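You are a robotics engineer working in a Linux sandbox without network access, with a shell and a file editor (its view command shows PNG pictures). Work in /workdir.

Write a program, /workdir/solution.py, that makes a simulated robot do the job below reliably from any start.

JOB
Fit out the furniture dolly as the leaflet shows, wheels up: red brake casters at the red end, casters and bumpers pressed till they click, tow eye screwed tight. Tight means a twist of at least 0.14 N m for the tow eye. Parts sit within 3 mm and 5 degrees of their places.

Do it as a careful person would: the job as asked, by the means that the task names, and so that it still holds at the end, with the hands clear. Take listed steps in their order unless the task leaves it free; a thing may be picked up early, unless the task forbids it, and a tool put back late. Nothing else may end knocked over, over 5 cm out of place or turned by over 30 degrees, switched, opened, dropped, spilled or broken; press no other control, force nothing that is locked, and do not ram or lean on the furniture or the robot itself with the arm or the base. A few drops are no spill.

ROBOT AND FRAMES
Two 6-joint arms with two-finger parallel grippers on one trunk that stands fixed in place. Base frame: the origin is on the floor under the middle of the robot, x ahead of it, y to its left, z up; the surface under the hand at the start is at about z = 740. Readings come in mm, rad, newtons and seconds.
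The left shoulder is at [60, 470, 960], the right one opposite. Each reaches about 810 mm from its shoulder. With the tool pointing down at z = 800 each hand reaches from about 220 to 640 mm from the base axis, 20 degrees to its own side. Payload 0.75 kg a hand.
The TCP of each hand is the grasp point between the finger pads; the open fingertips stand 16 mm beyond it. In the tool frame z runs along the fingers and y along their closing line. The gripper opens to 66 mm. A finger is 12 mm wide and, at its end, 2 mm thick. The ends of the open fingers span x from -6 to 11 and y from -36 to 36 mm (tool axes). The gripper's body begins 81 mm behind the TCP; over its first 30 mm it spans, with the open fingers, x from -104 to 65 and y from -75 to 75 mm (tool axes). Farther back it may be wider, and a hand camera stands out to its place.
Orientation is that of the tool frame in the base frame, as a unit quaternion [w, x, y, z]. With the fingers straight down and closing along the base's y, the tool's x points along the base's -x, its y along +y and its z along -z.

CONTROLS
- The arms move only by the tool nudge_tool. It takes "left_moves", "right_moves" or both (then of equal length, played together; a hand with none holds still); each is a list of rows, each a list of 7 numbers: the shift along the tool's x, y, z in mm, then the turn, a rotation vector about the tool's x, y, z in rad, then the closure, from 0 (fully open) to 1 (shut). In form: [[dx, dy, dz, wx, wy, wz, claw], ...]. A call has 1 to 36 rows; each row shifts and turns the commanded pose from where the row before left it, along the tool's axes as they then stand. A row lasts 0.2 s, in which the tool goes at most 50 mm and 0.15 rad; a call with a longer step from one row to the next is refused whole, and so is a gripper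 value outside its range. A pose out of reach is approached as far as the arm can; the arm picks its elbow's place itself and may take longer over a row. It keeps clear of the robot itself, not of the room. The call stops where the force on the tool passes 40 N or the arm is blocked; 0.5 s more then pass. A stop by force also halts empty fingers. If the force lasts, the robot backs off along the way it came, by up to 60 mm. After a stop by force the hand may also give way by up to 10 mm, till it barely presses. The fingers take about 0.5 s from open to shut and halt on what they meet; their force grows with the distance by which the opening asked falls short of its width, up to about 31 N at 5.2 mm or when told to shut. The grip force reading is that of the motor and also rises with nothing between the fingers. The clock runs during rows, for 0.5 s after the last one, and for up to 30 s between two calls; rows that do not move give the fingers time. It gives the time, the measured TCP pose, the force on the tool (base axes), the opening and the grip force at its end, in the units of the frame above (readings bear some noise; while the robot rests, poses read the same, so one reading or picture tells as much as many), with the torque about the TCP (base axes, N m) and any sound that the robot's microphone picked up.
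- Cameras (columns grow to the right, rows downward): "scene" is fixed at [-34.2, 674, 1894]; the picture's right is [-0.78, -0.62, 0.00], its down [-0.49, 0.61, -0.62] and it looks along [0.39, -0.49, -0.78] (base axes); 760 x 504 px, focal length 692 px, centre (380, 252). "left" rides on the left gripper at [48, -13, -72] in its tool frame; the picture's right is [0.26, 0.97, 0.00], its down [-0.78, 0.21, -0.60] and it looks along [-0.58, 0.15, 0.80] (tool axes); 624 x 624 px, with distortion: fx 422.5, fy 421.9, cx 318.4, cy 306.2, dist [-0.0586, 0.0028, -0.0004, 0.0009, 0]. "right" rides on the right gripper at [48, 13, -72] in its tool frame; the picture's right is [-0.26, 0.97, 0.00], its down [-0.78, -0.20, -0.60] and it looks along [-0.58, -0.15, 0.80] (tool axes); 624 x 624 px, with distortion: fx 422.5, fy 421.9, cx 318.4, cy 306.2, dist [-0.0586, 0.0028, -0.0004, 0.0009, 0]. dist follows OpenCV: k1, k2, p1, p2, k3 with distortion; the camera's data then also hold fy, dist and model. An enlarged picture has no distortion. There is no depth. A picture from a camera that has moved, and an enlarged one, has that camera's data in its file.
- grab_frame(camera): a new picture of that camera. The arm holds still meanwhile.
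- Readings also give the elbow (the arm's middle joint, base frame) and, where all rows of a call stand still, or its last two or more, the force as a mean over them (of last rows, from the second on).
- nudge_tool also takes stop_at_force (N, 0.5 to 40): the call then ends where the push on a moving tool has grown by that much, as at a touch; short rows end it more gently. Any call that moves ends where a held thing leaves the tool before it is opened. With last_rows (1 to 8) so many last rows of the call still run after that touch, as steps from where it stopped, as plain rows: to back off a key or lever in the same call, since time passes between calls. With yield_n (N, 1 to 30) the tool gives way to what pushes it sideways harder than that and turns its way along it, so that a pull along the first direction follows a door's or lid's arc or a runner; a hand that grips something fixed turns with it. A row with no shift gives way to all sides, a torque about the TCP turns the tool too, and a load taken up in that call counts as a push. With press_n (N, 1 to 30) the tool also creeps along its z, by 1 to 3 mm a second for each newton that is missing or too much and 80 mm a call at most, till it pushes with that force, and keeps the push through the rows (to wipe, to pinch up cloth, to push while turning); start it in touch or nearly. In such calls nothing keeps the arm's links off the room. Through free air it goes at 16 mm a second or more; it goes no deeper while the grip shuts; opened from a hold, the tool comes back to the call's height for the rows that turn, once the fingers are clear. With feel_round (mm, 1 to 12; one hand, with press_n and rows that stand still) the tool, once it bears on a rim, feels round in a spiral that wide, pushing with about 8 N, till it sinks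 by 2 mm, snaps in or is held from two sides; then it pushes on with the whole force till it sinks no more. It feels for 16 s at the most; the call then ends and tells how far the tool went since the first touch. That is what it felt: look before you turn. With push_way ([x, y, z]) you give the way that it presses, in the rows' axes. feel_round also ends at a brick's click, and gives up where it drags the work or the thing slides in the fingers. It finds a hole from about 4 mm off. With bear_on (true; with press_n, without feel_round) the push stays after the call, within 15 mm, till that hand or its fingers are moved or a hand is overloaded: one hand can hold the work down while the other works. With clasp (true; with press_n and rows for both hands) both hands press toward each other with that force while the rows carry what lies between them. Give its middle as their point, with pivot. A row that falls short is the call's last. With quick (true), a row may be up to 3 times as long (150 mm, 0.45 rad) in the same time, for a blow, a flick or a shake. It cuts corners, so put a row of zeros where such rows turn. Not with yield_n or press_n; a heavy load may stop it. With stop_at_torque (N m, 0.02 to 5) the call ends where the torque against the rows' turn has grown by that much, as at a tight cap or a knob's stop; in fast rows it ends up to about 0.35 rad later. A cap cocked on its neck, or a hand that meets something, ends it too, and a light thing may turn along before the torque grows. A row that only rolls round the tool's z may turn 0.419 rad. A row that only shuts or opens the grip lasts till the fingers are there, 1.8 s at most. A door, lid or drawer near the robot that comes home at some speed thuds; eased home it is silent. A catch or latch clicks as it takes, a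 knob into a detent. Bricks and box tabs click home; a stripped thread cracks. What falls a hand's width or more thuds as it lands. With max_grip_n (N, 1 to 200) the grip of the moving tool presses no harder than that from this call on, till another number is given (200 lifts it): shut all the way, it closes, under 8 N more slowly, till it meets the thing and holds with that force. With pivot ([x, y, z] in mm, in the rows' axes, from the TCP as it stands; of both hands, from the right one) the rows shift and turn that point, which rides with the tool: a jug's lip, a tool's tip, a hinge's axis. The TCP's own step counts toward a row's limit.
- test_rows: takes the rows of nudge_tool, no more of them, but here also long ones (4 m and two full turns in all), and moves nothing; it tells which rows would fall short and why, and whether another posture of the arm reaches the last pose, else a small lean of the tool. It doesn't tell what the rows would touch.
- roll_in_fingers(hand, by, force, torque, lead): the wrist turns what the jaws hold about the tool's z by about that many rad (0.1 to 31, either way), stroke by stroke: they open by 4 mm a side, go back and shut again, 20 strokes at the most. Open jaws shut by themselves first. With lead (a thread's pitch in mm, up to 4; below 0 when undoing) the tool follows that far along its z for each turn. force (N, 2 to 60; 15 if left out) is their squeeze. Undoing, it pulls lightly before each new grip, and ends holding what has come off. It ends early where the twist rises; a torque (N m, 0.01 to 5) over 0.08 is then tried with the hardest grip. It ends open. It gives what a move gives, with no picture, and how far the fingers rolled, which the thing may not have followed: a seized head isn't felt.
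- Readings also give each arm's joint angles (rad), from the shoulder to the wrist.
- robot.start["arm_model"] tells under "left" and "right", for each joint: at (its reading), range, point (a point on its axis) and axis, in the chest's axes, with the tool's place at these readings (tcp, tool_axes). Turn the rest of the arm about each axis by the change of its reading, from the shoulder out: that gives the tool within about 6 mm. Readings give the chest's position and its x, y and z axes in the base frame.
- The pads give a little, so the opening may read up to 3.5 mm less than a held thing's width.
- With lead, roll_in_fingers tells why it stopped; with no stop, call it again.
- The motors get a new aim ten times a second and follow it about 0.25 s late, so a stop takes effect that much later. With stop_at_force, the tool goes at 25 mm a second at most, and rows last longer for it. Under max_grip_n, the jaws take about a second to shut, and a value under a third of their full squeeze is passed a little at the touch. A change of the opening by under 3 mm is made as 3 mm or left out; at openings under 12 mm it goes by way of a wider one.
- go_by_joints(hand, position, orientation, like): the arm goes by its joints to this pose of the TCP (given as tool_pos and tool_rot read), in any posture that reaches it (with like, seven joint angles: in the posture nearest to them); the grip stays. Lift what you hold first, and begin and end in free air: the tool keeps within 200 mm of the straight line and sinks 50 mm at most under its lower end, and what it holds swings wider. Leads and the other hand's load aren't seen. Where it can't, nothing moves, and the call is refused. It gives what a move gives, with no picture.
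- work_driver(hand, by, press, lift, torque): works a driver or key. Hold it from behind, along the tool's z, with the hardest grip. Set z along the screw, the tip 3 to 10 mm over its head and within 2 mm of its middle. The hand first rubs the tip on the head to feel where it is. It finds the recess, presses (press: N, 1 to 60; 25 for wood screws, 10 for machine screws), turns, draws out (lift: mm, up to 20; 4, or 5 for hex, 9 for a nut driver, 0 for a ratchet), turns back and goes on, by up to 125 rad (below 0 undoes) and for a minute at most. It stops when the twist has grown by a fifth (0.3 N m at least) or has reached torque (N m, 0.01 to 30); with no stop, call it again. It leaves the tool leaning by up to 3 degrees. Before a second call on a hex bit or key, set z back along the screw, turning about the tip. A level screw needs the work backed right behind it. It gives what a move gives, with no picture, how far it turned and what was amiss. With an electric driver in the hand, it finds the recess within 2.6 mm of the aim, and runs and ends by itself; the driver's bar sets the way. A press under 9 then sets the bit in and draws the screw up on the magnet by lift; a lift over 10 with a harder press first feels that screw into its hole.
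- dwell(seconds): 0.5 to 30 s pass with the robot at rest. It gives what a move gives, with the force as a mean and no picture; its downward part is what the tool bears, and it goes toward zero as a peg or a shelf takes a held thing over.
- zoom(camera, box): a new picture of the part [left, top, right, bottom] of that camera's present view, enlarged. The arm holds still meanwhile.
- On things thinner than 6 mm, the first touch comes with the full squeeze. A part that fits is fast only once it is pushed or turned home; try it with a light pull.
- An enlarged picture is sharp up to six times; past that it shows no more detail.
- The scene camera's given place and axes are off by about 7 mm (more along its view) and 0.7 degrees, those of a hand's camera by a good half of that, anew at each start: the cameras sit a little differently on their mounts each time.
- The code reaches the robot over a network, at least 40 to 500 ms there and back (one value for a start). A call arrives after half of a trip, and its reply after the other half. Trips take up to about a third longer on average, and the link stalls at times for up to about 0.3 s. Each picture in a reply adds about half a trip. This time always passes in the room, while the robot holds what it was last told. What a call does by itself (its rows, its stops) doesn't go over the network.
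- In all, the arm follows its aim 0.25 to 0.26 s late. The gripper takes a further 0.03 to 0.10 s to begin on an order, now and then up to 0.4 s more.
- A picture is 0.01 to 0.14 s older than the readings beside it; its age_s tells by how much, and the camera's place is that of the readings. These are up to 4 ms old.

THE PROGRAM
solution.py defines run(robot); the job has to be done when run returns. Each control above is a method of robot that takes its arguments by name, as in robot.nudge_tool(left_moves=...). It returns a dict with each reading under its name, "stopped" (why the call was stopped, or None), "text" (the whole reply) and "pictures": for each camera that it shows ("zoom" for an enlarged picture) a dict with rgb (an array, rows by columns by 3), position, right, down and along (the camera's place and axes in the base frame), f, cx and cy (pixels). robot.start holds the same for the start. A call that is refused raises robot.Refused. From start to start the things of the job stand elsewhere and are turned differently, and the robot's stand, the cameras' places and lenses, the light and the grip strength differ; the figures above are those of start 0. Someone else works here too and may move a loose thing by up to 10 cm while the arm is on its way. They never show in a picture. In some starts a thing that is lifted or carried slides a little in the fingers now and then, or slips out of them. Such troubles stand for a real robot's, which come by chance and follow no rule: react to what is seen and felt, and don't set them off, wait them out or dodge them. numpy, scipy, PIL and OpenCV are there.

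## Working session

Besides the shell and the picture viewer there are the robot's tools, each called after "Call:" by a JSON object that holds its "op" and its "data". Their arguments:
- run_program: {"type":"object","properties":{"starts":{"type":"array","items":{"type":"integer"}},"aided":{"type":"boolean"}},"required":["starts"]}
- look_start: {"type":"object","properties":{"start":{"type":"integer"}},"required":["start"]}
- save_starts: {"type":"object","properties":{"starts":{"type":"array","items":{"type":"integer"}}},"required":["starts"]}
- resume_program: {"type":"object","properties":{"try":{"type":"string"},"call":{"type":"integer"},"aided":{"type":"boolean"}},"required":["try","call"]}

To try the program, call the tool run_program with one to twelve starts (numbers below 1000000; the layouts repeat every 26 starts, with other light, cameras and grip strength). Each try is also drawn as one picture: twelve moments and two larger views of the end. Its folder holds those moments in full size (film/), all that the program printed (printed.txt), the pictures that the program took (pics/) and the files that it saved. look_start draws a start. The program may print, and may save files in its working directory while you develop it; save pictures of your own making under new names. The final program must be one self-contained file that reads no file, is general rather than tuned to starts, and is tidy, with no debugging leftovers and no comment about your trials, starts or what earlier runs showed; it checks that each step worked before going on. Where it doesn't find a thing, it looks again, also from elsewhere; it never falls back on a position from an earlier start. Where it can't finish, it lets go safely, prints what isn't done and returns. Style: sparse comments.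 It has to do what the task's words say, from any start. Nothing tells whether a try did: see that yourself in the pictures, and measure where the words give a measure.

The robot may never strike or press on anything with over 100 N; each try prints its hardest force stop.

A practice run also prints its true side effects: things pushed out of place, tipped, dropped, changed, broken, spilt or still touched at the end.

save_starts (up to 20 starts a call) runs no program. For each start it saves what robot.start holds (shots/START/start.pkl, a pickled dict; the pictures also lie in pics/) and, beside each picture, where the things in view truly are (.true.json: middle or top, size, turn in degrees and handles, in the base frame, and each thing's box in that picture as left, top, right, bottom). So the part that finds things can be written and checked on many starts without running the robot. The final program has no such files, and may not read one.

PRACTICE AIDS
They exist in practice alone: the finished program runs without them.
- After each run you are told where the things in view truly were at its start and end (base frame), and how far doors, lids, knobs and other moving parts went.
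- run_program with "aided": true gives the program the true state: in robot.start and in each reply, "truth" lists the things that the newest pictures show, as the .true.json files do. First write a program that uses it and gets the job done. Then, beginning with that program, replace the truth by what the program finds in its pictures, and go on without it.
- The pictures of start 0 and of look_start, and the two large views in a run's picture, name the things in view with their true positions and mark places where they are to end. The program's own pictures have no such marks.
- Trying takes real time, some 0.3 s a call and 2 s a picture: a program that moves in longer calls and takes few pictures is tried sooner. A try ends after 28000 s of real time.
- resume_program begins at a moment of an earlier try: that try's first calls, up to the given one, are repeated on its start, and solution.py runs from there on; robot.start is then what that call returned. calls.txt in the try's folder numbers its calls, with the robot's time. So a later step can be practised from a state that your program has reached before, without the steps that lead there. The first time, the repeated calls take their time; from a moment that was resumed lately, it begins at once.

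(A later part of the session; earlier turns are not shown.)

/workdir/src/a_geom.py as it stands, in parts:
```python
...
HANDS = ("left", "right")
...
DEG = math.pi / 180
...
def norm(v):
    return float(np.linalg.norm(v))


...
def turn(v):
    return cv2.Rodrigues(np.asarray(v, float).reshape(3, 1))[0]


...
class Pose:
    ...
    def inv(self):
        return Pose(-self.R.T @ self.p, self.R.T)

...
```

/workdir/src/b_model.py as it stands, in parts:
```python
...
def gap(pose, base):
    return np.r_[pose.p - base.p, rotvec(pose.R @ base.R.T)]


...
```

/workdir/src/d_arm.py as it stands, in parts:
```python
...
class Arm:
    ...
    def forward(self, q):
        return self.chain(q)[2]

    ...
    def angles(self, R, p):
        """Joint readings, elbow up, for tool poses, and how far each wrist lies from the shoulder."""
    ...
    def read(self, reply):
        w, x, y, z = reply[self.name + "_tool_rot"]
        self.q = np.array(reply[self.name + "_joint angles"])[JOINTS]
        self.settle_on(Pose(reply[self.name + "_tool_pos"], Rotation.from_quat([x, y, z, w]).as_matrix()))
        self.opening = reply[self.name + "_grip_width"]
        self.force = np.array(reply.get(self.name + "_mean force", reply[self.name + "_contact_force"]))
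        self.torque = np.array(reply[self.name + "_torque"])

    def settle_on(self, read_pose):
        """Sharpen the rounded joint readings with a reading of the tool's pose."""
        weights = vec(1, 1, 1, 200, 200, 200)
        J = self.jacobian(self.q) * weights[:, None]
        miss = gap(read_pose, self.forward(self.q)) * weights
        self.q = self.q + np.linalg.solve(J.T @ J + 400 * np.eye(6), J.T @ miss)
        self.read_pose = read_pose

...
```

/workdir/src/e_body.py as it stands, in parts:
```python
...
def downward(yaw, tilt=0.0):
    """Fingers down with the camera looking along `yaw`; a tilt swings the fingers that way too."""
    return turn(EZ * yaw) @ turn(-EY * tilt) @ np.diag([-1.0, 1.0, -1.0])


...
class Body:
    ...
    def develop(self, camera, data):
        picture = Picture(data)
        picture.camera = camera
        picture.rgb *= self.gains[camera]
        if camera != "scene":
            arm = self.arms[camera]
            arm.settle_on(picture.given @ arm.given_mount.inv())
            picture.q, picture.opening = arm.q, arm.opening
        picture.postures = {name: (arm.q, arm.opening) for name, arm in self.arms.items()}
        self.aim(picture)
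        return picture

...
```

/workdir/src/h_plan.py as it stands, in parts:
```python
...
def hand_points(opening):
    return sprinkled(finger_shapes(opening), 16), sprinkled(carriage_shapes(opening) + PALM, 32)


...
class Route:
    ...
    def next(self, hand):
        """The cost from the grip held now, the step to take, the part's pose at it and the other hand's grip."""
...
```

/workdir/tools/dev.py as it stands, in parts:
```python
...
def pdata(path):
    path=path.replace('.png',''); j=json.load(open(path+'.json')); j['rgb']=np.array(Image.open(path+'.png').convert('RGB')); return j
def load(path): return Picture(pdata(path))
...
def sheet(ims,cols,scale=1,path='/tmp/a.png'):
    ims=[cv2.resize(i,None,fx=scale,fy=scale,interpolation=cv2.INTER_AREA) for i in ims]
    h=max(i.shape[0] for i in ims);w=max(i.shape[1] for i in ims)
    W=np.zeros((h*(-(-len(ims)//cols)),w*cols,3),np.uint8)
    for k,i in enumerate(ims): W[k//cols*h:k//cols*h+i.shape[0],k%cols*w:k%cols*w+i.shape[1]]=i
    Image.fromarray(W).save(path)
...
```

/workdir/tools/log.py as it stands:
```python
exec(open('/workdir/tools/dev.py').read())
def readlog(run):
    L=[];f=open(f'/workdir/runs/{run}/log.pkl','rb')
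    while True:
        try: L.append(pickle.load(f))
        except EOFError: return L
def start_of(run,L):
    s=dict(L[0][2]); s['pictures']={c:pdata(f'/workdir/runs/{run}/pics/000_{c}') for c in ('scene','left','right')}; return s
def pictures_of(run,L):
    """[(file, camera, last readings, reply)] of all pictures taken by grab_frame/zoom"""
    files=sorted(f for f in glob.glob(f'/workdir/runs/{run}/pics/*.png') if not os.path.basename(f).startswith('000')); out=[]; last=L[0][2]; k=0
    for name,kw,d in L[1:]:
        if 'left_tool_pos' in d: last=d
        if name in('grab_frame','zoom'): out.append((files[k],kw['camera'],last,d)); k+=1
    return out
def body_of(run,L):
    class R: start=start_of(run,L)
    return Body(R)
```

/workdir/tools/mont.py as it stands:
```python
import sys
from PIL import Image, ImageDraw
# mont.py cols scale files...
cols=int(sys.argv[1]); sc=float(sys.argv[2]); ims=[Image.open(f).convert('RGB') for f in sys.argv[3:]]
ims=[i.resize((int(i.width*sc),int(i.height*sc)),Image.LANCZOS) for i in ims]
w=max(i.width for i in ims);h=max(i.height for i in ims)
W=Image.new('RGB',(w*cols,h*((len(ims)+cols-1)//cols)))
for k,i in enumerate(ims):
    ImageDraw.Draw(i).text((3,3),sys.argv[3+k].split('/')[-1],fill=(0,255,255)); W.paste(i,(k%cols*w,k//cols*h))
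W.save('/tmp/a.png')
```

View /tmp/a.png

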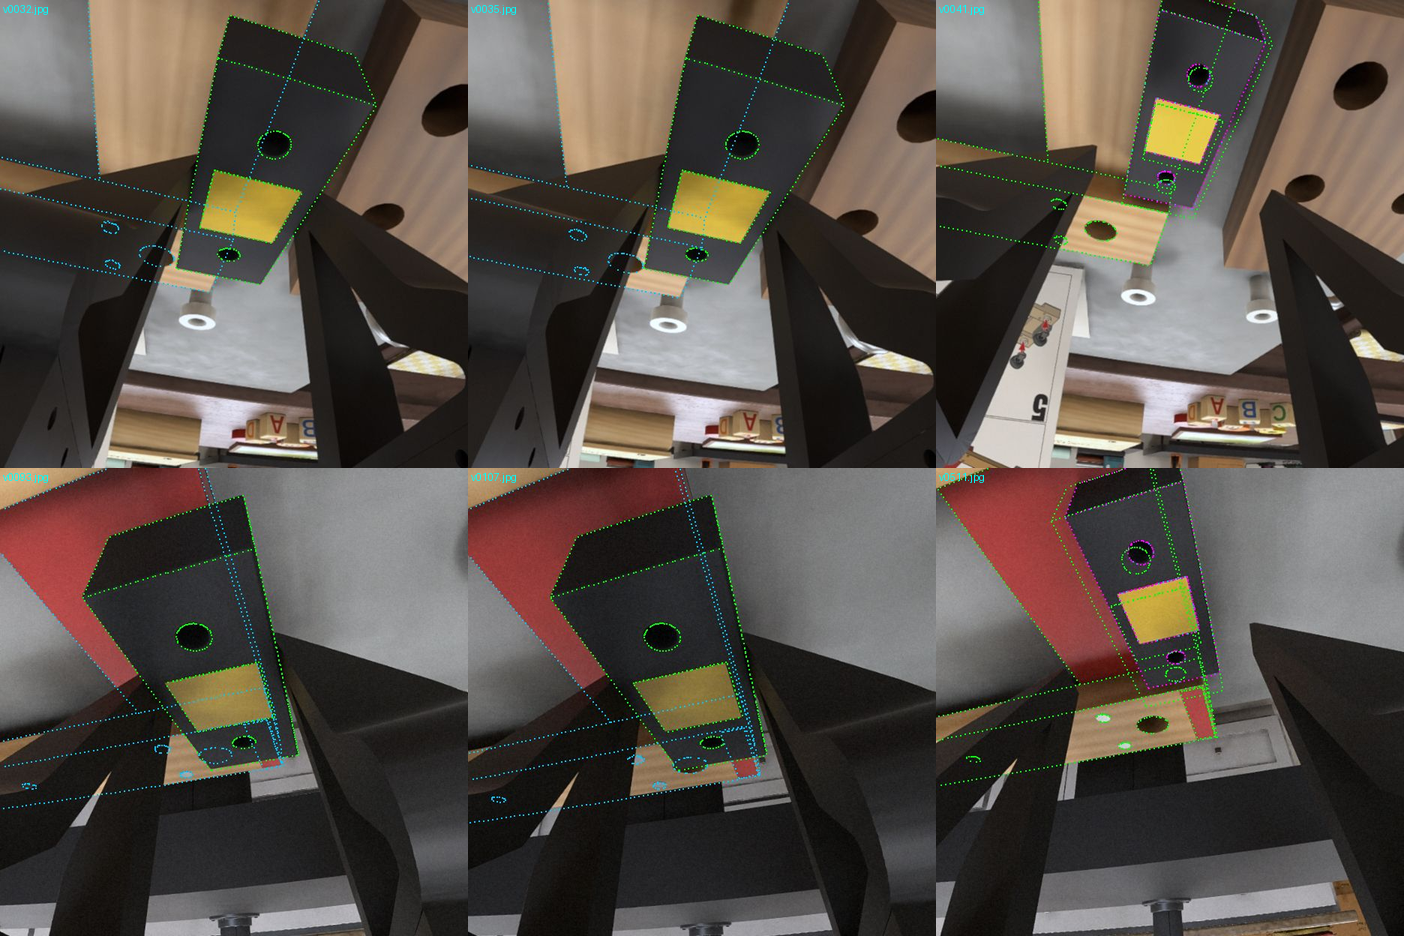

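```bash
cd /workdir; cat tools/dev.py | head -60; cat > /tmp/c.py <<'E'
exec(open('/workdir/tools/log.py').read())
run='013_start12'; L=readlog(run); B=body_of(run,L)
last=None
for n,(c,k,d) in enumerate(L[:140]):
    if 'left_tool_pos' in d: last=d
    if c=='grab_frame' and k['camera']!='scene':
        h=k['camera']; a=B.arms[h]; a.read(last); rp=a.read_pose
        p=d['pics'][h]; u,_,v=np.linalg.svd(np.array([p['right'],p['down'],p['along']],float).T); G=Pose(p['position'],u@v)
        g=gap(G@a.given_mount.inv(),rp); print(n,h,np.round(g[:3],2),np.round(g[3:]/DEG,2), np.round(gap(a.forward(a.q),rp)[:3],2))
E
python3 /tmp/c.py
```

```text
import glob,json,pickle,sys,time,os
from PIL import Image
for _f in sorted(glob.glob('/workdir/src/[a-z]_*.py')): exec(compile(open(_f).read(),_f,'exec'))
np.set_printoptions(precision=2,suppress=True,linewidth=220)
def pdata(path):
    path=path.replace('.png',''); j=json.load(open(path+'.json')); j['rgb']=np.array(Image.open(path+'.png').convert('RGB')); return j
def load(path): return Picture(pdata(path))
def draw(pic,items,scale=1,img=None,others=()):
    img=cv2.resize(np.clip(pic.rgb,0,255).astype(np.uint8),None,fx=scale,fy=scale,interpolation=cv2.INTER_CUBIC) if img is None else img
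    for it in items:
        solids,pose=it[:2]; col=it[2] if len(it)>2 else (0,255,0)
        e=Edges(pic,solids,pose,others,3.0)
        for p,l in zip(e.pixels,e.loose):
            x,y=np.rint((p+.5)*scale-.5).astype(int)
            img[max(y,0):y+2,max(x,0):x+2]=(0,200,255) if l else col
    return img
def sheet(ims,cols,scale=1,path='/tmp/a.png'):
    ims=[cv2.resize(i,None,fx=scale,fy=scale,interpolation=cv2.INTER_AREA) for i in ims]
    h=max(i.shape[0] for i in ims);w=max(i.shape[1] for i in ims)
    W=np.zeros((h*(-(-len(ims)//cols)),w*cols,3),np.uint8)
    for k,i in enumerate(ims): W[k//cols*h:k//cols*h+i.shape[0],k%cols*w:k%cols*w+i.shape[1]]=i
    Image.fromarray(W).save(path)
def qR(q): return Rotation.from_quat([q[1],q[2],q[3],q[0]]).as_matrix()
def truth(s):
    T={}
    for c in('scene','left','right'):
        for t in json.load(open(f'/workdir/shots/{s}/pics/000_{c}.true.json'))['things']: T[(t['name'],tuple(t['centre']))]=t
    return list(T.values())
def darkmask(p,k=21):
    p.hidden=cv2.dilate(cv2.morphologyEx(((p.rgb.max(2)<62)&(np.ptp(p.rgb,axis=2)<14)).astype(np.uint8),cv2.MORPH_OPEN,np.ones((k,k),np.uint8)),np.ones((9,9),np.uint8))>0
def merit(pic,solids,pose,others=(),backdrop='table'):
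    e=Edges(pic,solids,pose,others,1.5,backdrop)
    if not len(e.points): return 0,0
    v=np.clip(e.response(pic,e.pixels[:,None],1.0)[:,0],0,2)
    return float(v@e.weight),float(e.weight@pic.shows(e.pixels))
def tune(shape,g,views,steps,rounds=2,cov=None):
    # views: list of [pic,pose,others]
    for r in range(rounds):
        for k,st in steps.items():
            vals=g[k]+st*np.arange(-4,5); sc=[]
            for v in vals:
                S=shape({**g,k:v}); m=np.array([merit(p,S,P,o) for p,P,o in views]).sum(0); sc.append(m[0]-0.5*m[1])
            sc=ndimage.gaussian_filter1d(np.array(sc),0.8,mode='nearest'); i=sc.argmax(); d=0
            if 0<i<8: d=.5*(sc[i+1]-sc[i-1])/(2*sc[i]-sc[i-1]-sc[i+1])
            g[k]=round(float(vals[i]+d*st),2)
        S=shape(g)
        for v in views: v[1]=refine(v[0],S,v[1],spread(10,4) if cov is None else cov,v[2],reaches=(4,3,2.5)).pose
        print(g,flush=True)
    return g
7 left [-0.22 -0.13  0.27] [0.06 0.01 0.06] [ 0. -0.  0.]
9 left [-0.11  1.5  -0.13] [0.07 0.01 0.01] [ 0.01 -0.01  0.  ]
11 left [0.96 0.08 0.06] [0.04 0.18 0.03] [ 0.01 -0.01  0.  ]
14 right [ 0.72 -0.28 -0.14] [ 0.04  0.   -0.05] [0. 0. 0.]
16 right [ 2.61  0.95 -0.15] [-0.06  0.12 -0.01] [0.01 0.01 0.  ]
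18 right [-0.41  0.69 -0.39] [-0.09  0.03 -0.05] [0.01 0.02 0.01]
21 left [0.2  0.15 0.08] [ 0.02 -0.04 -0.  ] [-0.  0.  0.]
23 left [ 0.27  0.06 -0.07] [-0.01  0.06 -0.05] [0. 0. 0.]
30 left [ 0.72 -0.42  0.14] [ 0.03 -0.06  0.12] [-0.01 -0.   -0.01]
32 left [ 0.52 -0.18  0.3 ] [ 0.09  0.01 -0.01] [-0. -0.  0.]
35 left [0.5  0.06 0.03] [ 0.03 -0.03  0.03] [-0.  0. -0.]
41 left [ 0.53 -0.19  0.51] [ 0.09 -0.04  0.06] [-0. -0. -0.]
43 left [-0.03  0.91  0.29] [-0.08 -0.01 -0.05] [ 0. -0.  0.]
46 left [1.02 0.36 0.22] [0.07 0.09 0.05] [ 0. -0.  0.]
54 left [1.02 0.3  0.7 ] [0.04 0.16 0.01] [ 0. -0.  0.]
56 left [ 1.25  0.61 -0.05] [0.08 0.08 0.06] [-0.  0.  0.]
62 left [-0.54  0.61  0.16] [ 0.04 -0.01  0.09] [-0. -0.  0.]
66 right [ 2.28  0.13 -0.17] [ 0.01 -0.05 -0.03] [-0. -0.  0.]
77 left [-0.23  0.55  0.83] [-0.02 -0.11 -0.02] [-0.  0. -0.]
78 right [2.72 0.29 0.59] [ 0.16  0.04 -0.02] [-0. -0. -0.]
81 right [-0.25  1.95 -0.21] [-0.08  0.02 -0.03] [-0. -0.  0.]
83 right [-0.14  1.71 -0.22] [-0.09  0.02 -0.03] [-0. -0.  0.]
90 right [ 0.19  2.12 -0.  ] [-0.04 -0.03  0.02] [-0. -0.  0.]
93 right [ 1.83  2.3  -0.16] [-0.06  0.12  0.07] [-0. -0.  0.]
99 right [ 1.8   2.37 -0.21] [ 0.01  0.2  -0.06] [-0. -0.  0.]
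104 right [ 1.71  2.04 -0.07] [-0.07  0.12 -0.01] [-0. -0.  0.]
107 right [ 1.99  2.1  -0.24] [-0.06  0.1  -0.08] [-0. -0. -0.]
116 right [ 1.98  2.34 -0.33] [-0.05  0.13  0.01] [-0. -0. -0.]
123 right [1.94 1.98 0.19] [-0.15  0.17  0.03] [0.01 0.   0.  ]
129 right [ 1.6   1.92 -0.3 ] [-0.1   0.06  0.07] [-0. -0.  0.]
135 right [ 2.05  2.15 -0.2 ] [-0.08  0.14 -0.03] [0. 0. 0.]
```

```bash
cd /workdir
cat > tools/rp.py <<'E'
exec(open('/workdir/tools/log.py').read())
import functools
getlog=functools.lru_cache(None)(readlog)
def job_at(run,n):
    f=max(f for f in glob.glob(f'/workdir/runs/{run}/state*.pkl') if int(f[-8:-4])<=n)
    u=type('U',(pickle.Unpickler,),{'persistent_load':lambda s,k:None if k in('robot','none') else globals()[k.strip('_')]})
    job=u(open(f,'rb')).load()
    for h,arm in job.arms.items(): arm.errors=job.body.state[Body.SLOTS[h]]
    return job
@functools.lru_cache(None)
def picfiles(run):
    L=getlog(run); files=sorted((f for f in glob.glob(f'/workdir/runs/{run}/pics/*.png') if not os.path.basename(f).startswith('000')),key=lambda f:int(os.path.basename(f).split('_')[0]))
    return dict(zip([n for n,(c,k,d) in enumerate(L) if c in('grab_frame','zoom')],files))
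def pic_at(job,run,n):
    L=getlog(run); last=next(d for c,k,d in L[n::-1] if 'left_tool_pos' in d)
    for a in job.arms.values(): a.read(last)
    return job.body.develop(L[n][1]['camera'],pdata(picfiles(run)[n]))
def truth_at(run,n,name=''):
    return [t for t in getlog(run)[n][2].get('truth',[]) if name in t['name']]
E
python3 - <<'E'
import re
p='/workdir/src/e_body.py'; s=open(p).read()
s=s.replace("""            arm = self.arms[camera]
            arm.settle_on(picture.given @ arm.given_mount.inv())
            picture.q, picture.opening = arm.q, arm.opening
""","""            picture.q, picture.opening = self.arms[camera].q, self.arms[camera].opening
""")
open(p,'w').write(s)
E
cat > /tmp/c.py <<'E'
exec(open('/workdir/tools/rp.py').read())
for run in ('013_start12','013_start1'):
  L=getlog(run); B=body_of(run,L)
  # true command vs readings until first stop
  for h in HANDS:
    a=B.arms[h]; cmd=Pose(a.read_pose.p,downward(0)); rows=[]
    for n,(c,k,d) in enumerate(L[1:112],1):
        if d.get('stopped'): break
        if c=='nudge_tool' and h+'_moves' in k:
            q0=a.q.copy()
            for r in k[h+'_moves']: cmd=cmd@Pose(r[:3],turn(r[3:6]))
            a.read(d); qc=a.angles(cmd.R,cmd.p)[0]
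            if run=='013_start12' and h=='left': print(n,len(k[h+'_moves']),'dq',np.round((a.q-q0)*1000).astype(int),'lag',np.round((a.q-qc)*1000).astype(int),'r',int(norm((a.read_pose.p-a.shoulder)[:2])),'F',a.force.round())
E
python3 /tmp/c.py
```

```text
1 25 dq [-1587  -548   864     7  -309  -888] lag [ -5  -4 -13   7  17  -3] r 228 F [-0.  0.  6.]
6 24 dq [1545  861 -817  -22  -44  490] lag [  1  -2 -20   2  19  -1] r 474 F [ 1. -2.  5.]
8 18 dq [ -175   329  -496   -14   139 -2055] lag [  2  -2 -18   4  17   2] r 556 F [ 4. -2.  4.]
10 28 dq [ 407  142 -255 -206  186 3528] lag [ -1   7 -18   1  15 -12] r 566 F [-11.  20.  -3.]
12 23 dq [ -939 -1329  1675   227  -443 -1802] lag [  7  16 -13   5  19   7] r 231 F [ 9. -1.  2.]
20 15 dq [ 789  555 -182  -30 -344  793] lag [ -2 -14 -12   5  20  -8] r 337 F [ 1. -2.  4.]
22 9 dq [   7  174  111 -480 -418  391] lag [  1 -16  -6   6  14  -7] r 359 F [ 0. -2.  5.]
24 4 dq [ -4  43   3   0 -58  11] lag [  3 -15  -6  19  16 -18] r 360 F [-0. -2.  5.]
25 2 dq [-1  1  0 -5 -5  5] lag [  2 -14  -6  26  17 -22] r 361 F [ 0. -1.  5.]
26 2 dq [  1   0   3 -12  -7   3] lag [  3 -14  -3  17  13 -20] r 361 F [ 3. -3.  3.]
27 2 dq [  5   1 -10   9  20   1] lag [ -2 -12  10  13   1 -17] r 361 F [-3.  6.  1.]
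28 3 dq [  0  -1  -5  15  10 -12] lag [ -3 -14   5  28  12 -29] r 361 F [-3.  5.  1.]
29 3 dq [  -2 -100  -13   97  105 -112] lag [  1  21   0  24  18 -29] r 363 F [-0.  1. -9.]
31 11 dq [-178  301 -618  152  286 -284] lag [ 5 -7 -3  9 15 -4] r 503 F [ 1. -1.  3.]
33 2 dq [ 10   1  13 -20 -25  18] lag [  3  -7 -12  11  22  -4] r 504 F [ 1. -1.  3.]
34 2 dq [-5  3  5 -2 -7 -8] lag [  6  -4 -14  12  24  -5] r 503 F [ 2. -2.  3.]
36 4 dq [  2  26  -2 -11 -19  16] lag [ 0 -9  6 10 16 -8] r 504 F [-6.  7.  3.]
37 4 dq [  0  16  -1  -5 -18   3] lag [  0 -18   3   9  16  -6] r 505 F [-5.  7.  8.]
38 3 dq [ 2  1  4 -9 -6  9] lag [  2 -33 -21  -5  -3   3] r 505 F [10. -8. 16.]
39 6 dq [ 0  1  4  1  7 -9] lag [ 2 -6 -6  4 10 -5] r 502 F [-2.  2.  3.]
40 3 dq [  2 -96 -11  29 101 -34] lag [-5 39 -6  9 11 -9] r 500 F [-1.  0. -6.]
42 24 dq [  260    50  -214   244   333 -2259] lag [-4 -5  1  1  9 -2] r 495 F [-7. 12. -0.]
44 36 dq [  54   38  -66    3   30 2856] lag [-3 -2 -1  1 12 -4] r 506 F [-4. 10.  1.]
45 16 dq [  16   99   39    0 -144  790] lag [ 0 -8 -1 -1  7 -5] r 509 F [ 1. -2.  4.]
47 4 dq [ -8  30  -2   4 -31 -26] lag [  0 -10   0   3   6  -3] r 511 F [ 1. -3.  4.]
48 2 dq [ 1  5  1 10  1 -3] lag [ 0 -4  1 -2  7  3] r 510 F [-5.  8.  2.]
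49 2 dq [  2   1 -18 -14  19  10] lag [-3 -3  6  2  3 -2] r 512 F [-6. 11.  2.]
50 2 dq [ 1  0 -5  6 10 -9] lag [-2 -3  1 -6  7  2] r 512 F [-4. 10.  2.]
51 2 dq [ 0  0  3  0 -6  1] lag [ -2  -3 -13   4  19 -11] r 512 F [ 2. -3.  4.]
52 3 dq [ 0  0  3 -3 -4  1] lag [ -1  -3 -10   1  14 -11] r 512 F [ 1. -2.  6.]
53 3 dq [  2 -67 -13  -5  83  12] lag [ 1 39  9 -4 -1  1] r 510 F [-1.  1. -7.]
55 14 dq [-395 -281  617    5 -329 -384] lag [  0 -10  -7   5  10  -8] r 388 F [ 0. -1.  4.]
57 2 dq [  3  23  -9 -10  -3  15] lag [ -4  -9   8   8   9 -16] r 389 F [-5.  6.  4.]
58 4 dq [  2  18   5  -7 -21  11] lag [ -2 -14  -5   7  12 -11] r 388 F [1. 1. 8.]
59 6 dq [ 1  1  2 -2 -5  4] lag [ -2 -12  -3   4   7  -7] r 388 F [ 1. -0.  5.]
60 3 dq [   1 -115  -30    4  142   -5] lag [ -1  28   4   9   7 -12] r 389 F [-1.  1. -8.]
61 25 dq [ -151   556  -851   594    45 -3222] lag [  4 -10   2  -3  10   1] r 613 F [ 2. -0.  4.]
63 2 dq [  0  36  -8  12 -22 -10] lag [  4 -11  18  -7   6   8] r 614 F [-14.   8.   3.]
64 2 dq [ -2  42 -12  20 -24 -31] lag [ 3 -6 10 -5  9  9] r 616 F [-14.   8.   4.]
71 3 dq [ 0  7 -9  5  3 -5] lag [ 2  1  1  0 12  4] r 617 F [-7.  4.  3.]
72 26 dq [  95 -235  485  141 -252 -129] lag [ -3  38  -3 -13   5  18] r 551 F [14. -9. -8.]
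73 3 dq [  4  -4   8   7   1 -13] lag [-3 37 -1 -9  0  5] r 549 F [10. -7. -9.]
74 2 dq [ -4  -1  -3 -10   7   8] lag [  3  37  17 -10   2   4] r 548 F [ -6.   3. -11.]
75 3 dq [ -3  -2 -10   6   8  -3] lag [ 0 35  7 -4 10  1] r 552 F [ 1. -1. -7.]
76 3 dq [   0 -105  -20  -85   94  115] lag [ 0 40  4  2  7  2] r 553 F [-2.  0. -6.]
79 27 dq [ -503 -1026   811  -667   439  1495] lag [  3  22 -11   7   4  -5] r 231 F [ 9. -1. -0.]
```

```bash
cd /workdir; grep -n "eye" runs/013_start1/trace.txt | head -40 | cut -c1-140; cat > /tmp/c.py <<'E'
exec(open('/workdir/tools/rp.py').read())
ims=[]
for run,ns in (('013_start12',(516,521,523,526)),):
  for n in ns:
    job=job_at(run,n); p=pic_at(job,run,n)
    ims.append(cv2.resize(np.clip(p.rgb,0,255).astype(np.uint8)[150:330,225:445],None,fx=3,fy=3,interpolation=cv2.INTER_CUBIC))
sheet(ims,2)
E
python3 /tmp/c.py
```

```text
29:  18   49     eye(539,281,34|94/0)
348: 367  573  === fill eye cpu 63
349: 367  573  cheapest seat[0, -82] = (1.1 eye(539,281,34|94/0))
350: 367  573  take eye(539,281,34|94/0) True
354: 369  578   . eye 0.21/18 moved [ 9.9 13.   5.4] 3deg true[20, 20, -5]/0
355: 369  578   . eye 0.20/15 moved [10.8 14.1 12. ] 3deg true[19, 19, -11]/0
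356: 369  578  !! Trouble take the eye is not where it was
358: 371  583  === fill eye cpu 65
370: 397  653  cheapest seat[0, -82] = (inf eye(789,181,10|-80/100))
373: 397  653   cheapest seat[0, -82] = (inf eye(789,181,10|-80/100))
375: 397  653   cheapest seat[0, -82] = (inf eye(789,181,10|-80/100))
377: 397  653   cheapest seat[0, -82] = (inf eye(789,181,10|-80/100))
379: 397  653   cheapest seat[0, -82] = (inf eye(789,181,10|-80/100))
381: 397  653   cheapest seat[0, -82] = (inf eye(789,181,10|-80/100))
383: 397  653   cheapest seat[0, -82] = (inf eye(789,181,10|-80/100))
385: 397  653   cheapest seat[0, -82] = (inf eye(789,181,10|-80/100))
387: 397  653   cheapest seat[0, -82] = (inf eye(789,181,10|-80/100))
389: 397  653   cheapest seat[0, -82] = (inf eye(789,181,10|-80/100))
391: 397  653   cheapest seat[0, -82] = (inf eye(789,181,10|-80/100))
393: 397  653  take eye(789,181,10|-80/100) True
395: 399  664   . eye 0.18/6 moved [-10.3   7.1  -8.5] 11deg true[-224, 126, 50]/0
396: 399  664   . eye 0.26/7 moved [14.5 18.9 16.4] 11deg true[-248, 115, 25]/0
398: 399  664  !! Trouble take the eye cannot be reached
400: 401  667  === fill eye cpu 90
402: 401  667  cheapest seat[0, -82] = (inf eye(773,130,10|-114/100))
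405: 401  667   cheapest seat[0, -82] = (inf eye(773,130,10|-114/100))
407: 401  667   cheapest seat[0, -82] = (inf eye(773,130,10|-114/100))
409: 401  667   cheapest seat[0, -82] = (inf eye(773,130,10|-114/100))
411: 401  667   cheapest seat[0, -82] = (inf eye(773,130,10|-114/100))
413: 401  667   cheapest seat[0, -82] = (inf eye(773,130,10|-114/100))
415: 401  667   cheapest seat[0, -82] = (inf eye(773,130,10|-114/100))
417: 401  667   cheapest seat[0, -82] = (inf eye(773,130,10|-114/100))
419: 401  667   cheapest seat[0, -82] = (inf eye(773,130,10|-114/100))
421: 401  667   cheapest seat[0, -82] = (inf eye(773,130,10|-114/100))
423: 401  667   cheapest seat[0, -82] = (inf eye(773,130,10|-114/100))
425: 401  667  take eye(773,130,10|-114/100) True
427: 403  675   . eye 0.50/13 moved [10.9  7.2  7.8] 1deg true[-228, 183, 33]/0
428: 403  675   . eye 0.53/15 moved [-11.  -16.   -3.7] 3deg true[-206, 207, 45]/0
429: 403  675  !! Trouble take the eye is not where it was
431: 405  679  === fill eye cpu 98
```

View /tmp/a.png

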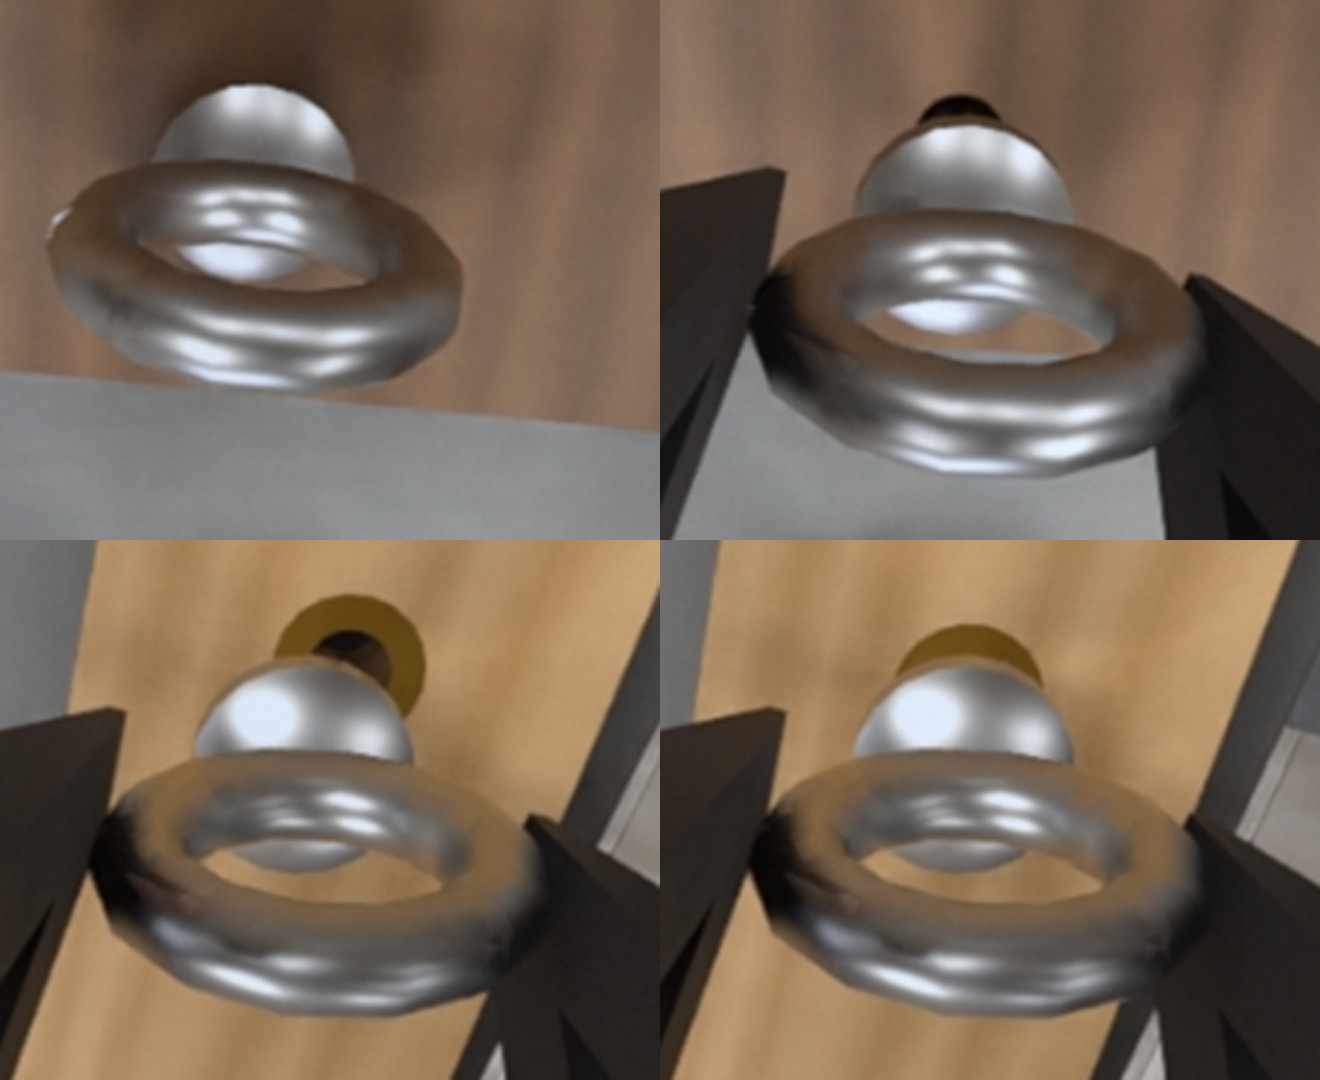

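```bash
cd /workdir; cat > /tmp/c.py <<'E'
exec(open('/workdir/tools/rp.py').read())
for run in ('013_start1','013_start12'):
  L=getlog(run); seen={}
  for n,(c,k,d) in enumerate(L[:520]):
    for t in d.get('truth',[]) if d['pics'] else []:
        if any(w in t['name'] for w in('block','tow eye','tray')):
            v=(tuple(t['centre']),t['yaw'])
            if seen.get(t['name'])!=v and (run[-1]=='1' or n<515): print(run,n,d.get('t'),t['name'],v); seen[t['name']]=v
E
python3 /tmp/c.py; sed -n 18,34p runs/013_start1/trace.txt | cut -c1-100; grep -n "slide_frame\|take \|===" runs/013_start1/trace.txt | head -14 | cut -c1-150; tail -20 runs/013_start1/printed.txt | cut -c1-300;  cd runs/013_start1; python3 ../../tools/mont.py 2 0.75 v0369.jpg film/$(ls film | tail -1)
```

```text
013_start1 0 0.0 tow eye ((541.0, 286.0, 789.0), -90.0)
013_start1 0 0.0 bushing block ((486.0, 287.0, 757.0), -90.0)
013_start1 2 None scrap tray ((480.0, -422.0, 754.0), -90.0)
013_start1 14 None caster block ((512.0, -274.0, 757.0), -107.0)
013_start1 240 None tow eye ((559.0, 285.0, 789.0), -51.0)
013_start1 240 None bushing block ((515.0, 253.0, 757.0), -52.0)
013_start1 339 None tow eye ((569.0, 314.0, 789.0), -63.0)
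013_start1 339 None bushing block ((518.0, 291.0, 757.0), -65.0)
013_start1 416 None letter a block ((1030.0, 390.0, 780.0), 90.0)
013_start12 0 0.0 tow eye ((526.0, 272.0, 789.0), -80.0)
013_start12 0 0.0 bushing block ((472.0, 263.0, 757.0), -80.0)
013_start12 2 None scrap tray ((480.0, -422.0, 754.0), -90.0)
013_start12 11 None caster block ((496.0, -234.0, 757.0), -86.0)
  18   49     caster block(511,-277,-0|72/0)
  18   49     brake caster(559,-257,34|-17/0)
  18   49     brake caster(538,-323,34|-17/0)
  18   49     bumper(302,231,-0|-5/1)
  18   49     bumper(383,-229,-1|170/0)
  18   49     bushing(356,320,28|-0/0)
  18   49     bushing(614,175,28|0/0)
  18   49     bushing(364,219,28|-2/1)
  18   49     bushing(699,316,28|0/0)
  18   49     plain caster(462,-299,33|-17/0)
  18   49     plain caster(483,-232,34|-17/0)
  18   49     eye(539,281,34|94/0)
  18   49  left [ 0.4 -0.3  0.1 -0.4  0.1  0.7] [ 0.4 -3.6 -2.3 -0.3 -0.1 -5.3] [-0.2  0.1  0.1]
  18   49  right [-0.4  0.1 -0.2 -0.5  0.2  0.1] [-6.7 -0.7 -0.6 -0.5  2.7  1.5] [-0.1 -0.   0. ]
  18   49  === fill bumper cpu 30
  18   49  cheapest seat[-152, 0] = (0.0 bumper(302,231,-0|-5/1))
  18   49  take bumper(302,231,-0|-5/1) True
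32:  18   49  === fill bumper cpu 30
34:  18   49  take bumper(302,231,-0|-5/1) True
41:  24   88  !! Trouble take the bumper is not between the fingers
43:  26   90  === fill bumper cpu 30
45:  26   90  take bumper(383,-229,-1|170/0) True
190: 204  292  === fill bumper cpu 49
195: 204  292   slide_frame (480,-3,0|10/0)->(390,72,0|3/0)['(32,82,-696|180/148)', '(-76,-82,-697|-0/164)']
206: 227  346  === fill bumper cpu 51
208: 227  346  take bumper(303,231,-2|-4/0) True
230: 248  385  === fill bumper cpu 54
233: 248  385  take bumper(360,-162,0|-135/0) True
249: 265  425  take bumper(306,-108,0|0/0) True
299: 321  498  === fill bumper cpu 59
304: 321  498   slide_frame (394,41,0|-4/0)->(394,86,0|3/0)['(70,82,-696|180/164)', '(-76,-82,-697|-0/164)']
Not done: the tow eye; a bushing at the plain end; a bushing at the plain end; a bushing at the red end; a bushing at the red end; a plain caster at the plain end; a plain caster at the plain end; a brake caster at the red end; a brake caster at the red end
```

View /tmp/a.png

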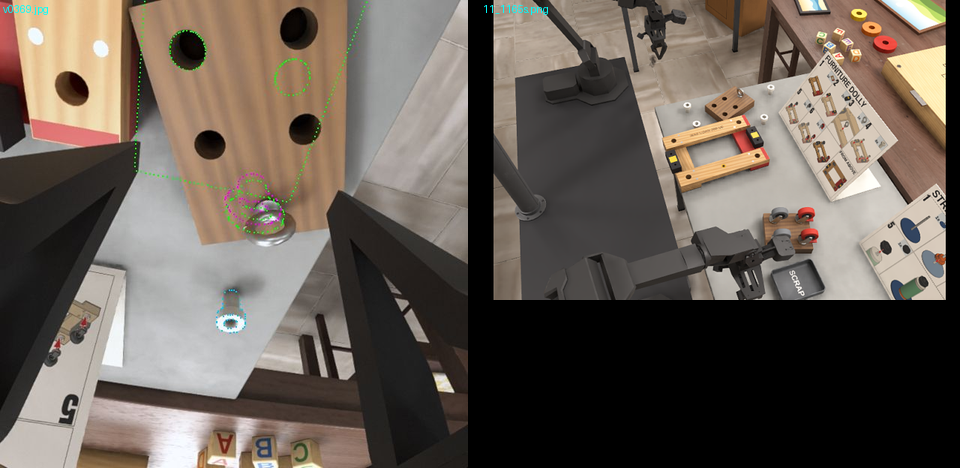

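```bash
cd /workdir; sed -n '34,47p;186,260p;299,320p' runs/013_start1/trace.txt | grep -v "trim" | cut -c1-150;  cd runs/013_start1; python3 ../../tools/mont.py 3 0.6 $(ls v002[0-4].jpg v022[5-9].jpg v023*.jpg v0240.jpg| head -9)
```

```text
  18   49  take bumper(302,231,-0|-5/1) True
  18   49   first  = (0.0 left grip15)
  21   83   . bumper 0.99/287 moved [ 0.6  0.2 -1.6] 1deg true[1, 4, 2]/0
  21   83   . bushing 0.82/113 moved [0.  1.  0.3] 1deg true[2, 3, 0]/0
  21   83   . bumper 0.99/288 moved [ 0.  -0.  -0.1] 0deg true[1, 4, 2]/0
  21   83   first  = (0.0 left grip15)
  23   86   . bumper 0.07/40 moved [-0.3  1.6 -0.2] 2deg true[8, 85, 2]/0
  24   88  !! Trouble take the bumper is not between the fingers
  24   88  empty_hands 
  26   90  === fill bumper cpu 30
  26   90  cheapest seat[-152, 0] = (0.5 bumper(383,-229,-1|170/0))
  26   90  take bumper(383,-229,-1|170/0) True
  26   90   first  = (0.5 right grip15)
  29  100   . bumper 0.99/300 moved [-2.   2.2  0.4] 0deg true[4, 3, 1]/0
 204  292    . bumper 0.90/333 moved [ 0.2  0.4 -8.1] 0deg true[1, 3, 0]/0
 204  292    . bumper 0.18/76 moved [ 0.1  0.3 -1.1] 2deg true[0, 3, -15]/0
 204  292   sits R bumper(330,-30,20|10/0) seat[-152, 0] = -0.1
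 204  292  press_home = True
 204  292  === fill bumper cpu 49
 204  292   first  = (inf left grip54)
 204  292  cheapest seat[152, 0] = (inf bumper(303,231,-2|-4/0))
 204  292  shift_frame seat[152, 0] inf
 204  292   cheapest seat[152, 0] = (2.3 bumper(303,231,-2|-4/0))
 204  292   slide_frame (480,-3,0|10/0)->(390,72,0|3/0)['(32,82,-696|180/148)', '(-76,-82,-697|-0/164)']
 207  304    . frame 0.97/449 moved [ 0.8 -1.3 -0.1] 0deg true[1, 5, 0]/0
 213  319    . frame 1.00/401 moved [-1.3  1.  -0.1] 0deg true[2, 3, 0]/0
 218  325    grip [54.9, 54.9]
 224  336    . frame 0.95/495 moved [-0.3 -1.9  0.7] 1deg true[1, 4, -1]/0
 225  336    . frame 0.99/380 moved [-0.   1.  -0.2] 1deg true[0, 2, 0]/0
 227  346  shift_frame = True
 227  346  === fill bumper cpu 51
 227  346  cheapest seat[152, 0] = (2.3 bumper(303,231,-2|-4/0))
 227  346  take bumper(303,231,-2|-4/0) True
 227  346   first  = (2.3 left grip-15)
 229  350   . bumper 0.06/19 moved [ 0.5 11.7  5. ] 2deg true[7, 74, -3]/0
 229  350   . bushing 0.88/80 moved [ 0.2 -0.6  0.6] 0deg true[1, 3, -1]/0
 229  350   . bushing 0.79/61 moved [-0.2  0.6  0.5] 1deg true[2, 3, -1]/0
 229  350   . bumper 0.07/21 moved [ 1.3 11.8  4.9] 1deg true[6, 74, -3]/0
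 229  350   first  = (2.7 left grip38)
 231  355   . bumper 0.91/394 moved [ 0.9 -0.1  1.3] 0deg true[1, 2, 0]/0
 236  361   grip [31.8]
 238  363   . bumper 0.71/279 moved [-0.8 -1.2  1.1] 1deg true[1, 2, -1]/0
 238  363   . bumper 0.70/278 moved [-0.8 -1.2  1.1] 1deg true[1, 2, -1]/0
 238  363  next left = (2.1 goal (541,81,22|-176/0) None)
 238  363  press_home L (541,81,22|-176/0) seat[152, 0]
 238  363   enter L (541,81,22|-176/0)
 240  370    . bumper 0.29/106 moved [-3.8 -2.7  2.7] 2deg true[5, 11, -2]/13
 240  370    . bumper 0.59/221 moved [-2.  11.   3.3] 13deg true[3, 0, -2]/13
 240  370   !! Slid enter 
 240  370  next left = (inf goal (541,81,22|4/0) None)
 240  370  empty_hands 
 242  373   lay_down L
 244  379    lower to -1.0 f1: [ 1.4 -1.5  0.7] 0.3deg F [-4.8 12.6  8.9] open 32.2
 248  385  === fill bumper cpu 54
 248  385   first  = (4.1 right grip-0)
 248  385  cheapest seat[152, 0] = (4.1 bumper(360,-162,0|-135/0))
 248  385  take bumper(360,-162,0|-135/0) True
 248  385   first  = (4.1 right grip-0)
 251  398   . bumper 0.99/301 moved [ 6.3 -3.  -1. ] 3deg true[3, 2, 1]/0
 251  398   . bumper 0.99/300 moved [ 0. -0.  0.] 0deg true[3, 2, 1]/0
 251  398   first  = (4.1 right grip-0)
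 253  401   . bumper 0.90/464 moved [-0.2 -1.2  1.5] 2deg true[3, 3, -1]/0
 256  405   grip [32.2]
 258  406   . bumper 0.70/404 moved [-2.5 -0.5 -2.5] 3deg true[2, 3, 2]/0
 258  406   . bumper 0.67/342 moved [-2.5 -0.5 -2.6] 3deg true[2, 3, 2]/0
 258  406  next right = (4.1 rest (306,-108,0|0/0) None)
 258  406  set_down R (306,-108,0|0/0)
 261  419   . bumper 0.64/369 moved [0.4 0.1 0.4] 1deg true[2, 2, 1]/6
 261  419   . bumper 0.65/334 moved [0.3 0.1 0.2] 1deg true[2, 2, 1]/6
 263  422   lower to -1.0 f1: [-0.2 -0.4  0.5] 0.2deg F [-4.5 -8.   6.2] open 32.2
 265  425  take bumper(306,-108,0|0/0) True
 265  425   first  = (2.3 left grip-28)
 268  437   . bumper 0.92/291 moved [-2.2  1.   0.2] 1deg true[2, 3, 0]/0
 268  437   . bumper 0.93/293 moved [0.  0.1 0.1] 0deg true[2, 3, 0]/0
 268  437   first  = (2.3 left grip-28)
 270  439   . bumper 0.83/396 moved [ 0.5 -0.6 -0.2] 1deg true[2, 4, 0]/0
 274  444   grip [31.8]
 276  445   . bumper 0.60/275 moved [ 1.9  1.1 -1.9] 6deg true[2, 3, 0]/1
 276  445   . bumper 0.64/279 moved [-0.9  2.5 -3.6] 2deg true[3, 2, 2]/1
 276  445  next left = (2.1 goal (541,81,22|4/0) None)
 276  445  press_home L (541,81,22|4/0) seat[152, 0]
 321  498  === fill bumper cpu 59
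 321  498   first  = (inf left grip54)
 321  498  cheapest seat[152, 0] = (inf bumper(546,30,22|-4/0))
 321  498  shift_frame seat[152, 0] inf
 321  498   cheapest seat[152, 0] = (0.9 bumper(546,93,22|3/0))
 321  498   slide_frame (394,41,0|-4/0)->(394,86,0|3/0)['(70,82,-696|180/164)', '(-76,-82,-697|-0/164)']
 323  504    . frame 0.94/466 moved [0.2 0.1 0.8] 1deg true[2, 4, -1]/0
 327  514    . frame 1.00/412 moved [ 0.3  0.9 -0.7] 1deg true[1, 3, 1]/0
 333  521    grip [54.9, 54.9]
 339  533    . frame 0.97/481 moved [-0.4  0.9  0.7] 0deg true[2, 3, -1]/0
 340  533    . frame 1.00/389 moved [0.3 0.4 0. ] 0deg true[2, 3, 0]/0
 342  542  shift_frame = True
 342  542  === fill bumper cpu 61
 342  542  cheapest seat[152, 0] = (0.9 bumper(546,96,22|3/0))
 342  542  take bumper(546,96,22|3/0) True
 342  542   first  = (0.9 left grip38)
 344  547   . bushing 0.86/108 moved [-0.2  1.5  0.9] 1deg true[2, 3, -1]/0
 344  547   . bumper 0.80/202 moved [-0.3 -1.2  0.5] 1deg true[2, 5, 0]/0
```

View /tmp/a.png

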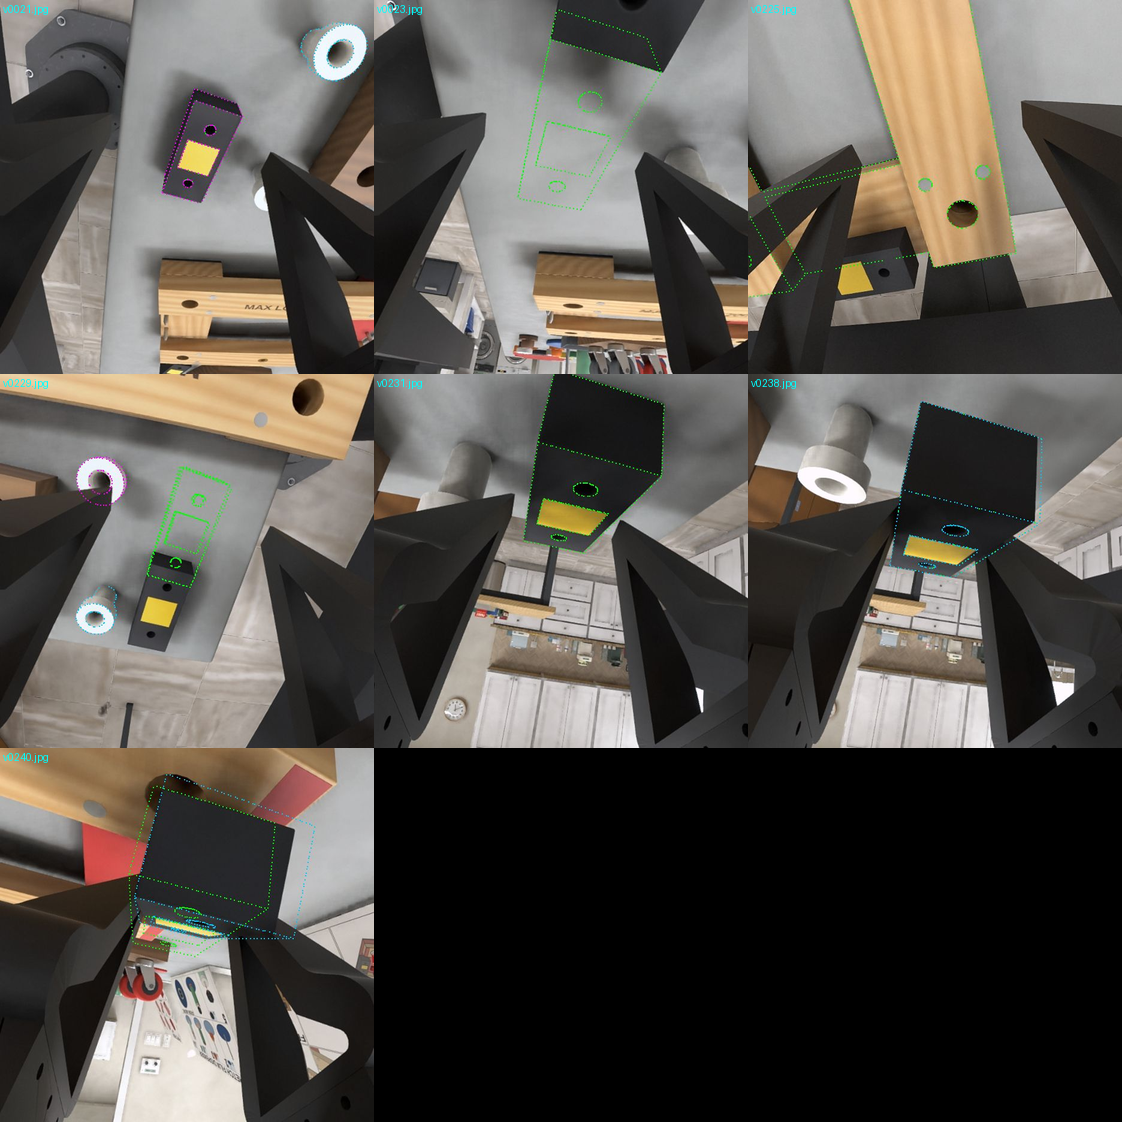

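```bash
cd /workdir; cat > /tmp/c.py <<'E'
exec(open('/workdir/tools/rp.py').read())
run='013_start1'; L=getlog(run)
print([n for n in range(241) if L[n][2]['pics'] and truth_at(run,n,'bushing block')][-6:])
job=job_at(run,238); a=job.arms['left']; a.read(L[237][2]); cmd=a.tool
print(L[239][0],len(L[239][1]['left_moves']))
for r in L[239][1]['left_moves']:
    cmd=cmd@Pose(r[:3],turn(r[3:6])); pts=cmd@np.concatenate(hand_points(33)); print(cmd.p.round(),cmd.R[:,2].round(2),(a.angles(cmd.R,cmd.p)[0]/DEG).round())
E
python3 /tmp/c.py
```

```text
[224, 225, 229, 231, 238, 240]
nudge_tool 32
[314. 305. 828.] [ 0.04  0.6  -0.8 ] [ 49.  24. 114. -26.  72. 150.]
[314. 305. 828.] [ 0.04  0.6  -0.8 ] [ 49.  24. 114. -26.  72. 150.]
[317. 303. 821.] [ 0.01  0.6  -0.8 ] [ 48.  25. 113. -25.  72. 145.]
[320. 302. 815.] [-0.01  0.59 -0.81] [ 47.  27. 112. -24.  72. 140.]
[329. 293. 815.] [-0.04  0.55 -0.83] [ 45.  27. 109. -22.  72. 130.]
[337. 284. 815.] [-0.07  0.51 -0.86] [ 44.  28. 106. -19.  72. 121.]
[346. 276. 814.] [-0.09  0.47 -0.88] [ 43.  29. 104. -17.  72. 111.]
[355. 267. 814.] [-0.12  0.42 -0.9 ] [ 41.  30. 101. -14.  72. 102.]
[365. 257. 813.] [-0.13  0.37 -0.92] [ 40.  31.  99. -11.  71.  93.]
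[374. 248. 813.] [-0.14  0.32 -0.94] [39. 32. 96. -9. 71. 83.]
[383. 240. 813.] [-0.16  0.27 -0.95] [38. 32. 94. -6. 71. 74.]
[392. 231. 813.] [-0.17  0.21 -0.96] [37. 33. 92. -4. 70. 65.]
[401. 222. 813.] [-0.17  0.16 -0.97] [36. 34. 89. -1. 70. 57.]
[410. 214. 813.] [-0.18  0.11 -0.98] [35. 35. 87.  1. 69. 48.]
[419. 205. 812.] [-0.18  0.05 -0.98] [34. 36. 85.  4. 69. 39.]
[428. 196. 812.] [-0.18 -0.   -0.98] [33. 37. 83.  7. 68. 31.]
[436. 188. 812.] [-0.18 -0.05 -0.98] [33. 38. 82.  9. 67. 22.]
[445. 179. 812.] [-0.17 -0.11 -0.98] [32. 39. 80. 12. 66. 14.]
[454. 170. 812.] [-0.16 -0.16 -0.97] [31. 40. 78. 15. 65.  5.]
[463. 162. 812.] [-0.15 -0.21 -0.97] [31. 41. 77. 17. 64. -3.]
[472. 153. 812.] [-0.13 -0.26 -0.96] [ 30.  42.  75.  20.  63. -12.]
[481. 144. 812.] [-0.12 -0.31 -0.94] [ 30.  43.  74.  23.  61. -20.]
[490. 136. 811.] [-0.1  -0.36 -0.93] [ 30.  44.  73.  25.  60. -29.]
[498. 127. 811.] [-0.08 -0.41 -0.91] [ 29.  45.  71.  28.  58. -38.]
[507. 119. 811.] [-0.05 -0.45 -0.89] [ 29.  46.  70.  31.  56. -46.]
[516. 110. 811.] [-0.03 -0.49 -0.87] [ 29.  48.  69.  34.  55. -55.]
[525. 102. 811.] [-0.   -0.53 -0.85] [ 29.  49.  68.  36.  53. -64.]
[534.  93. 811.] [ 0.03 -0.57 -0.82] [ 29.  50.  67.  39.  51. -73.]
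[543.  85. 811.] [ 0.06 -0.61 -0.79] [ 29.  51.  65.  42.  49. -82.]
[543.  85. 811.] [ 0.06 -0.61 -0.79] [ 29.  51.  65.  42.  49. -82.]
[539.  87. 795.] [ 0.05 -0.6  -0.8 ] [ 29.  52.  66.  43.  48. -83.]
[539.  87. 795.] [ 0.05 -0.6  -0.8 ] [ 29.  52.  66.  43.  48. -83.]
```

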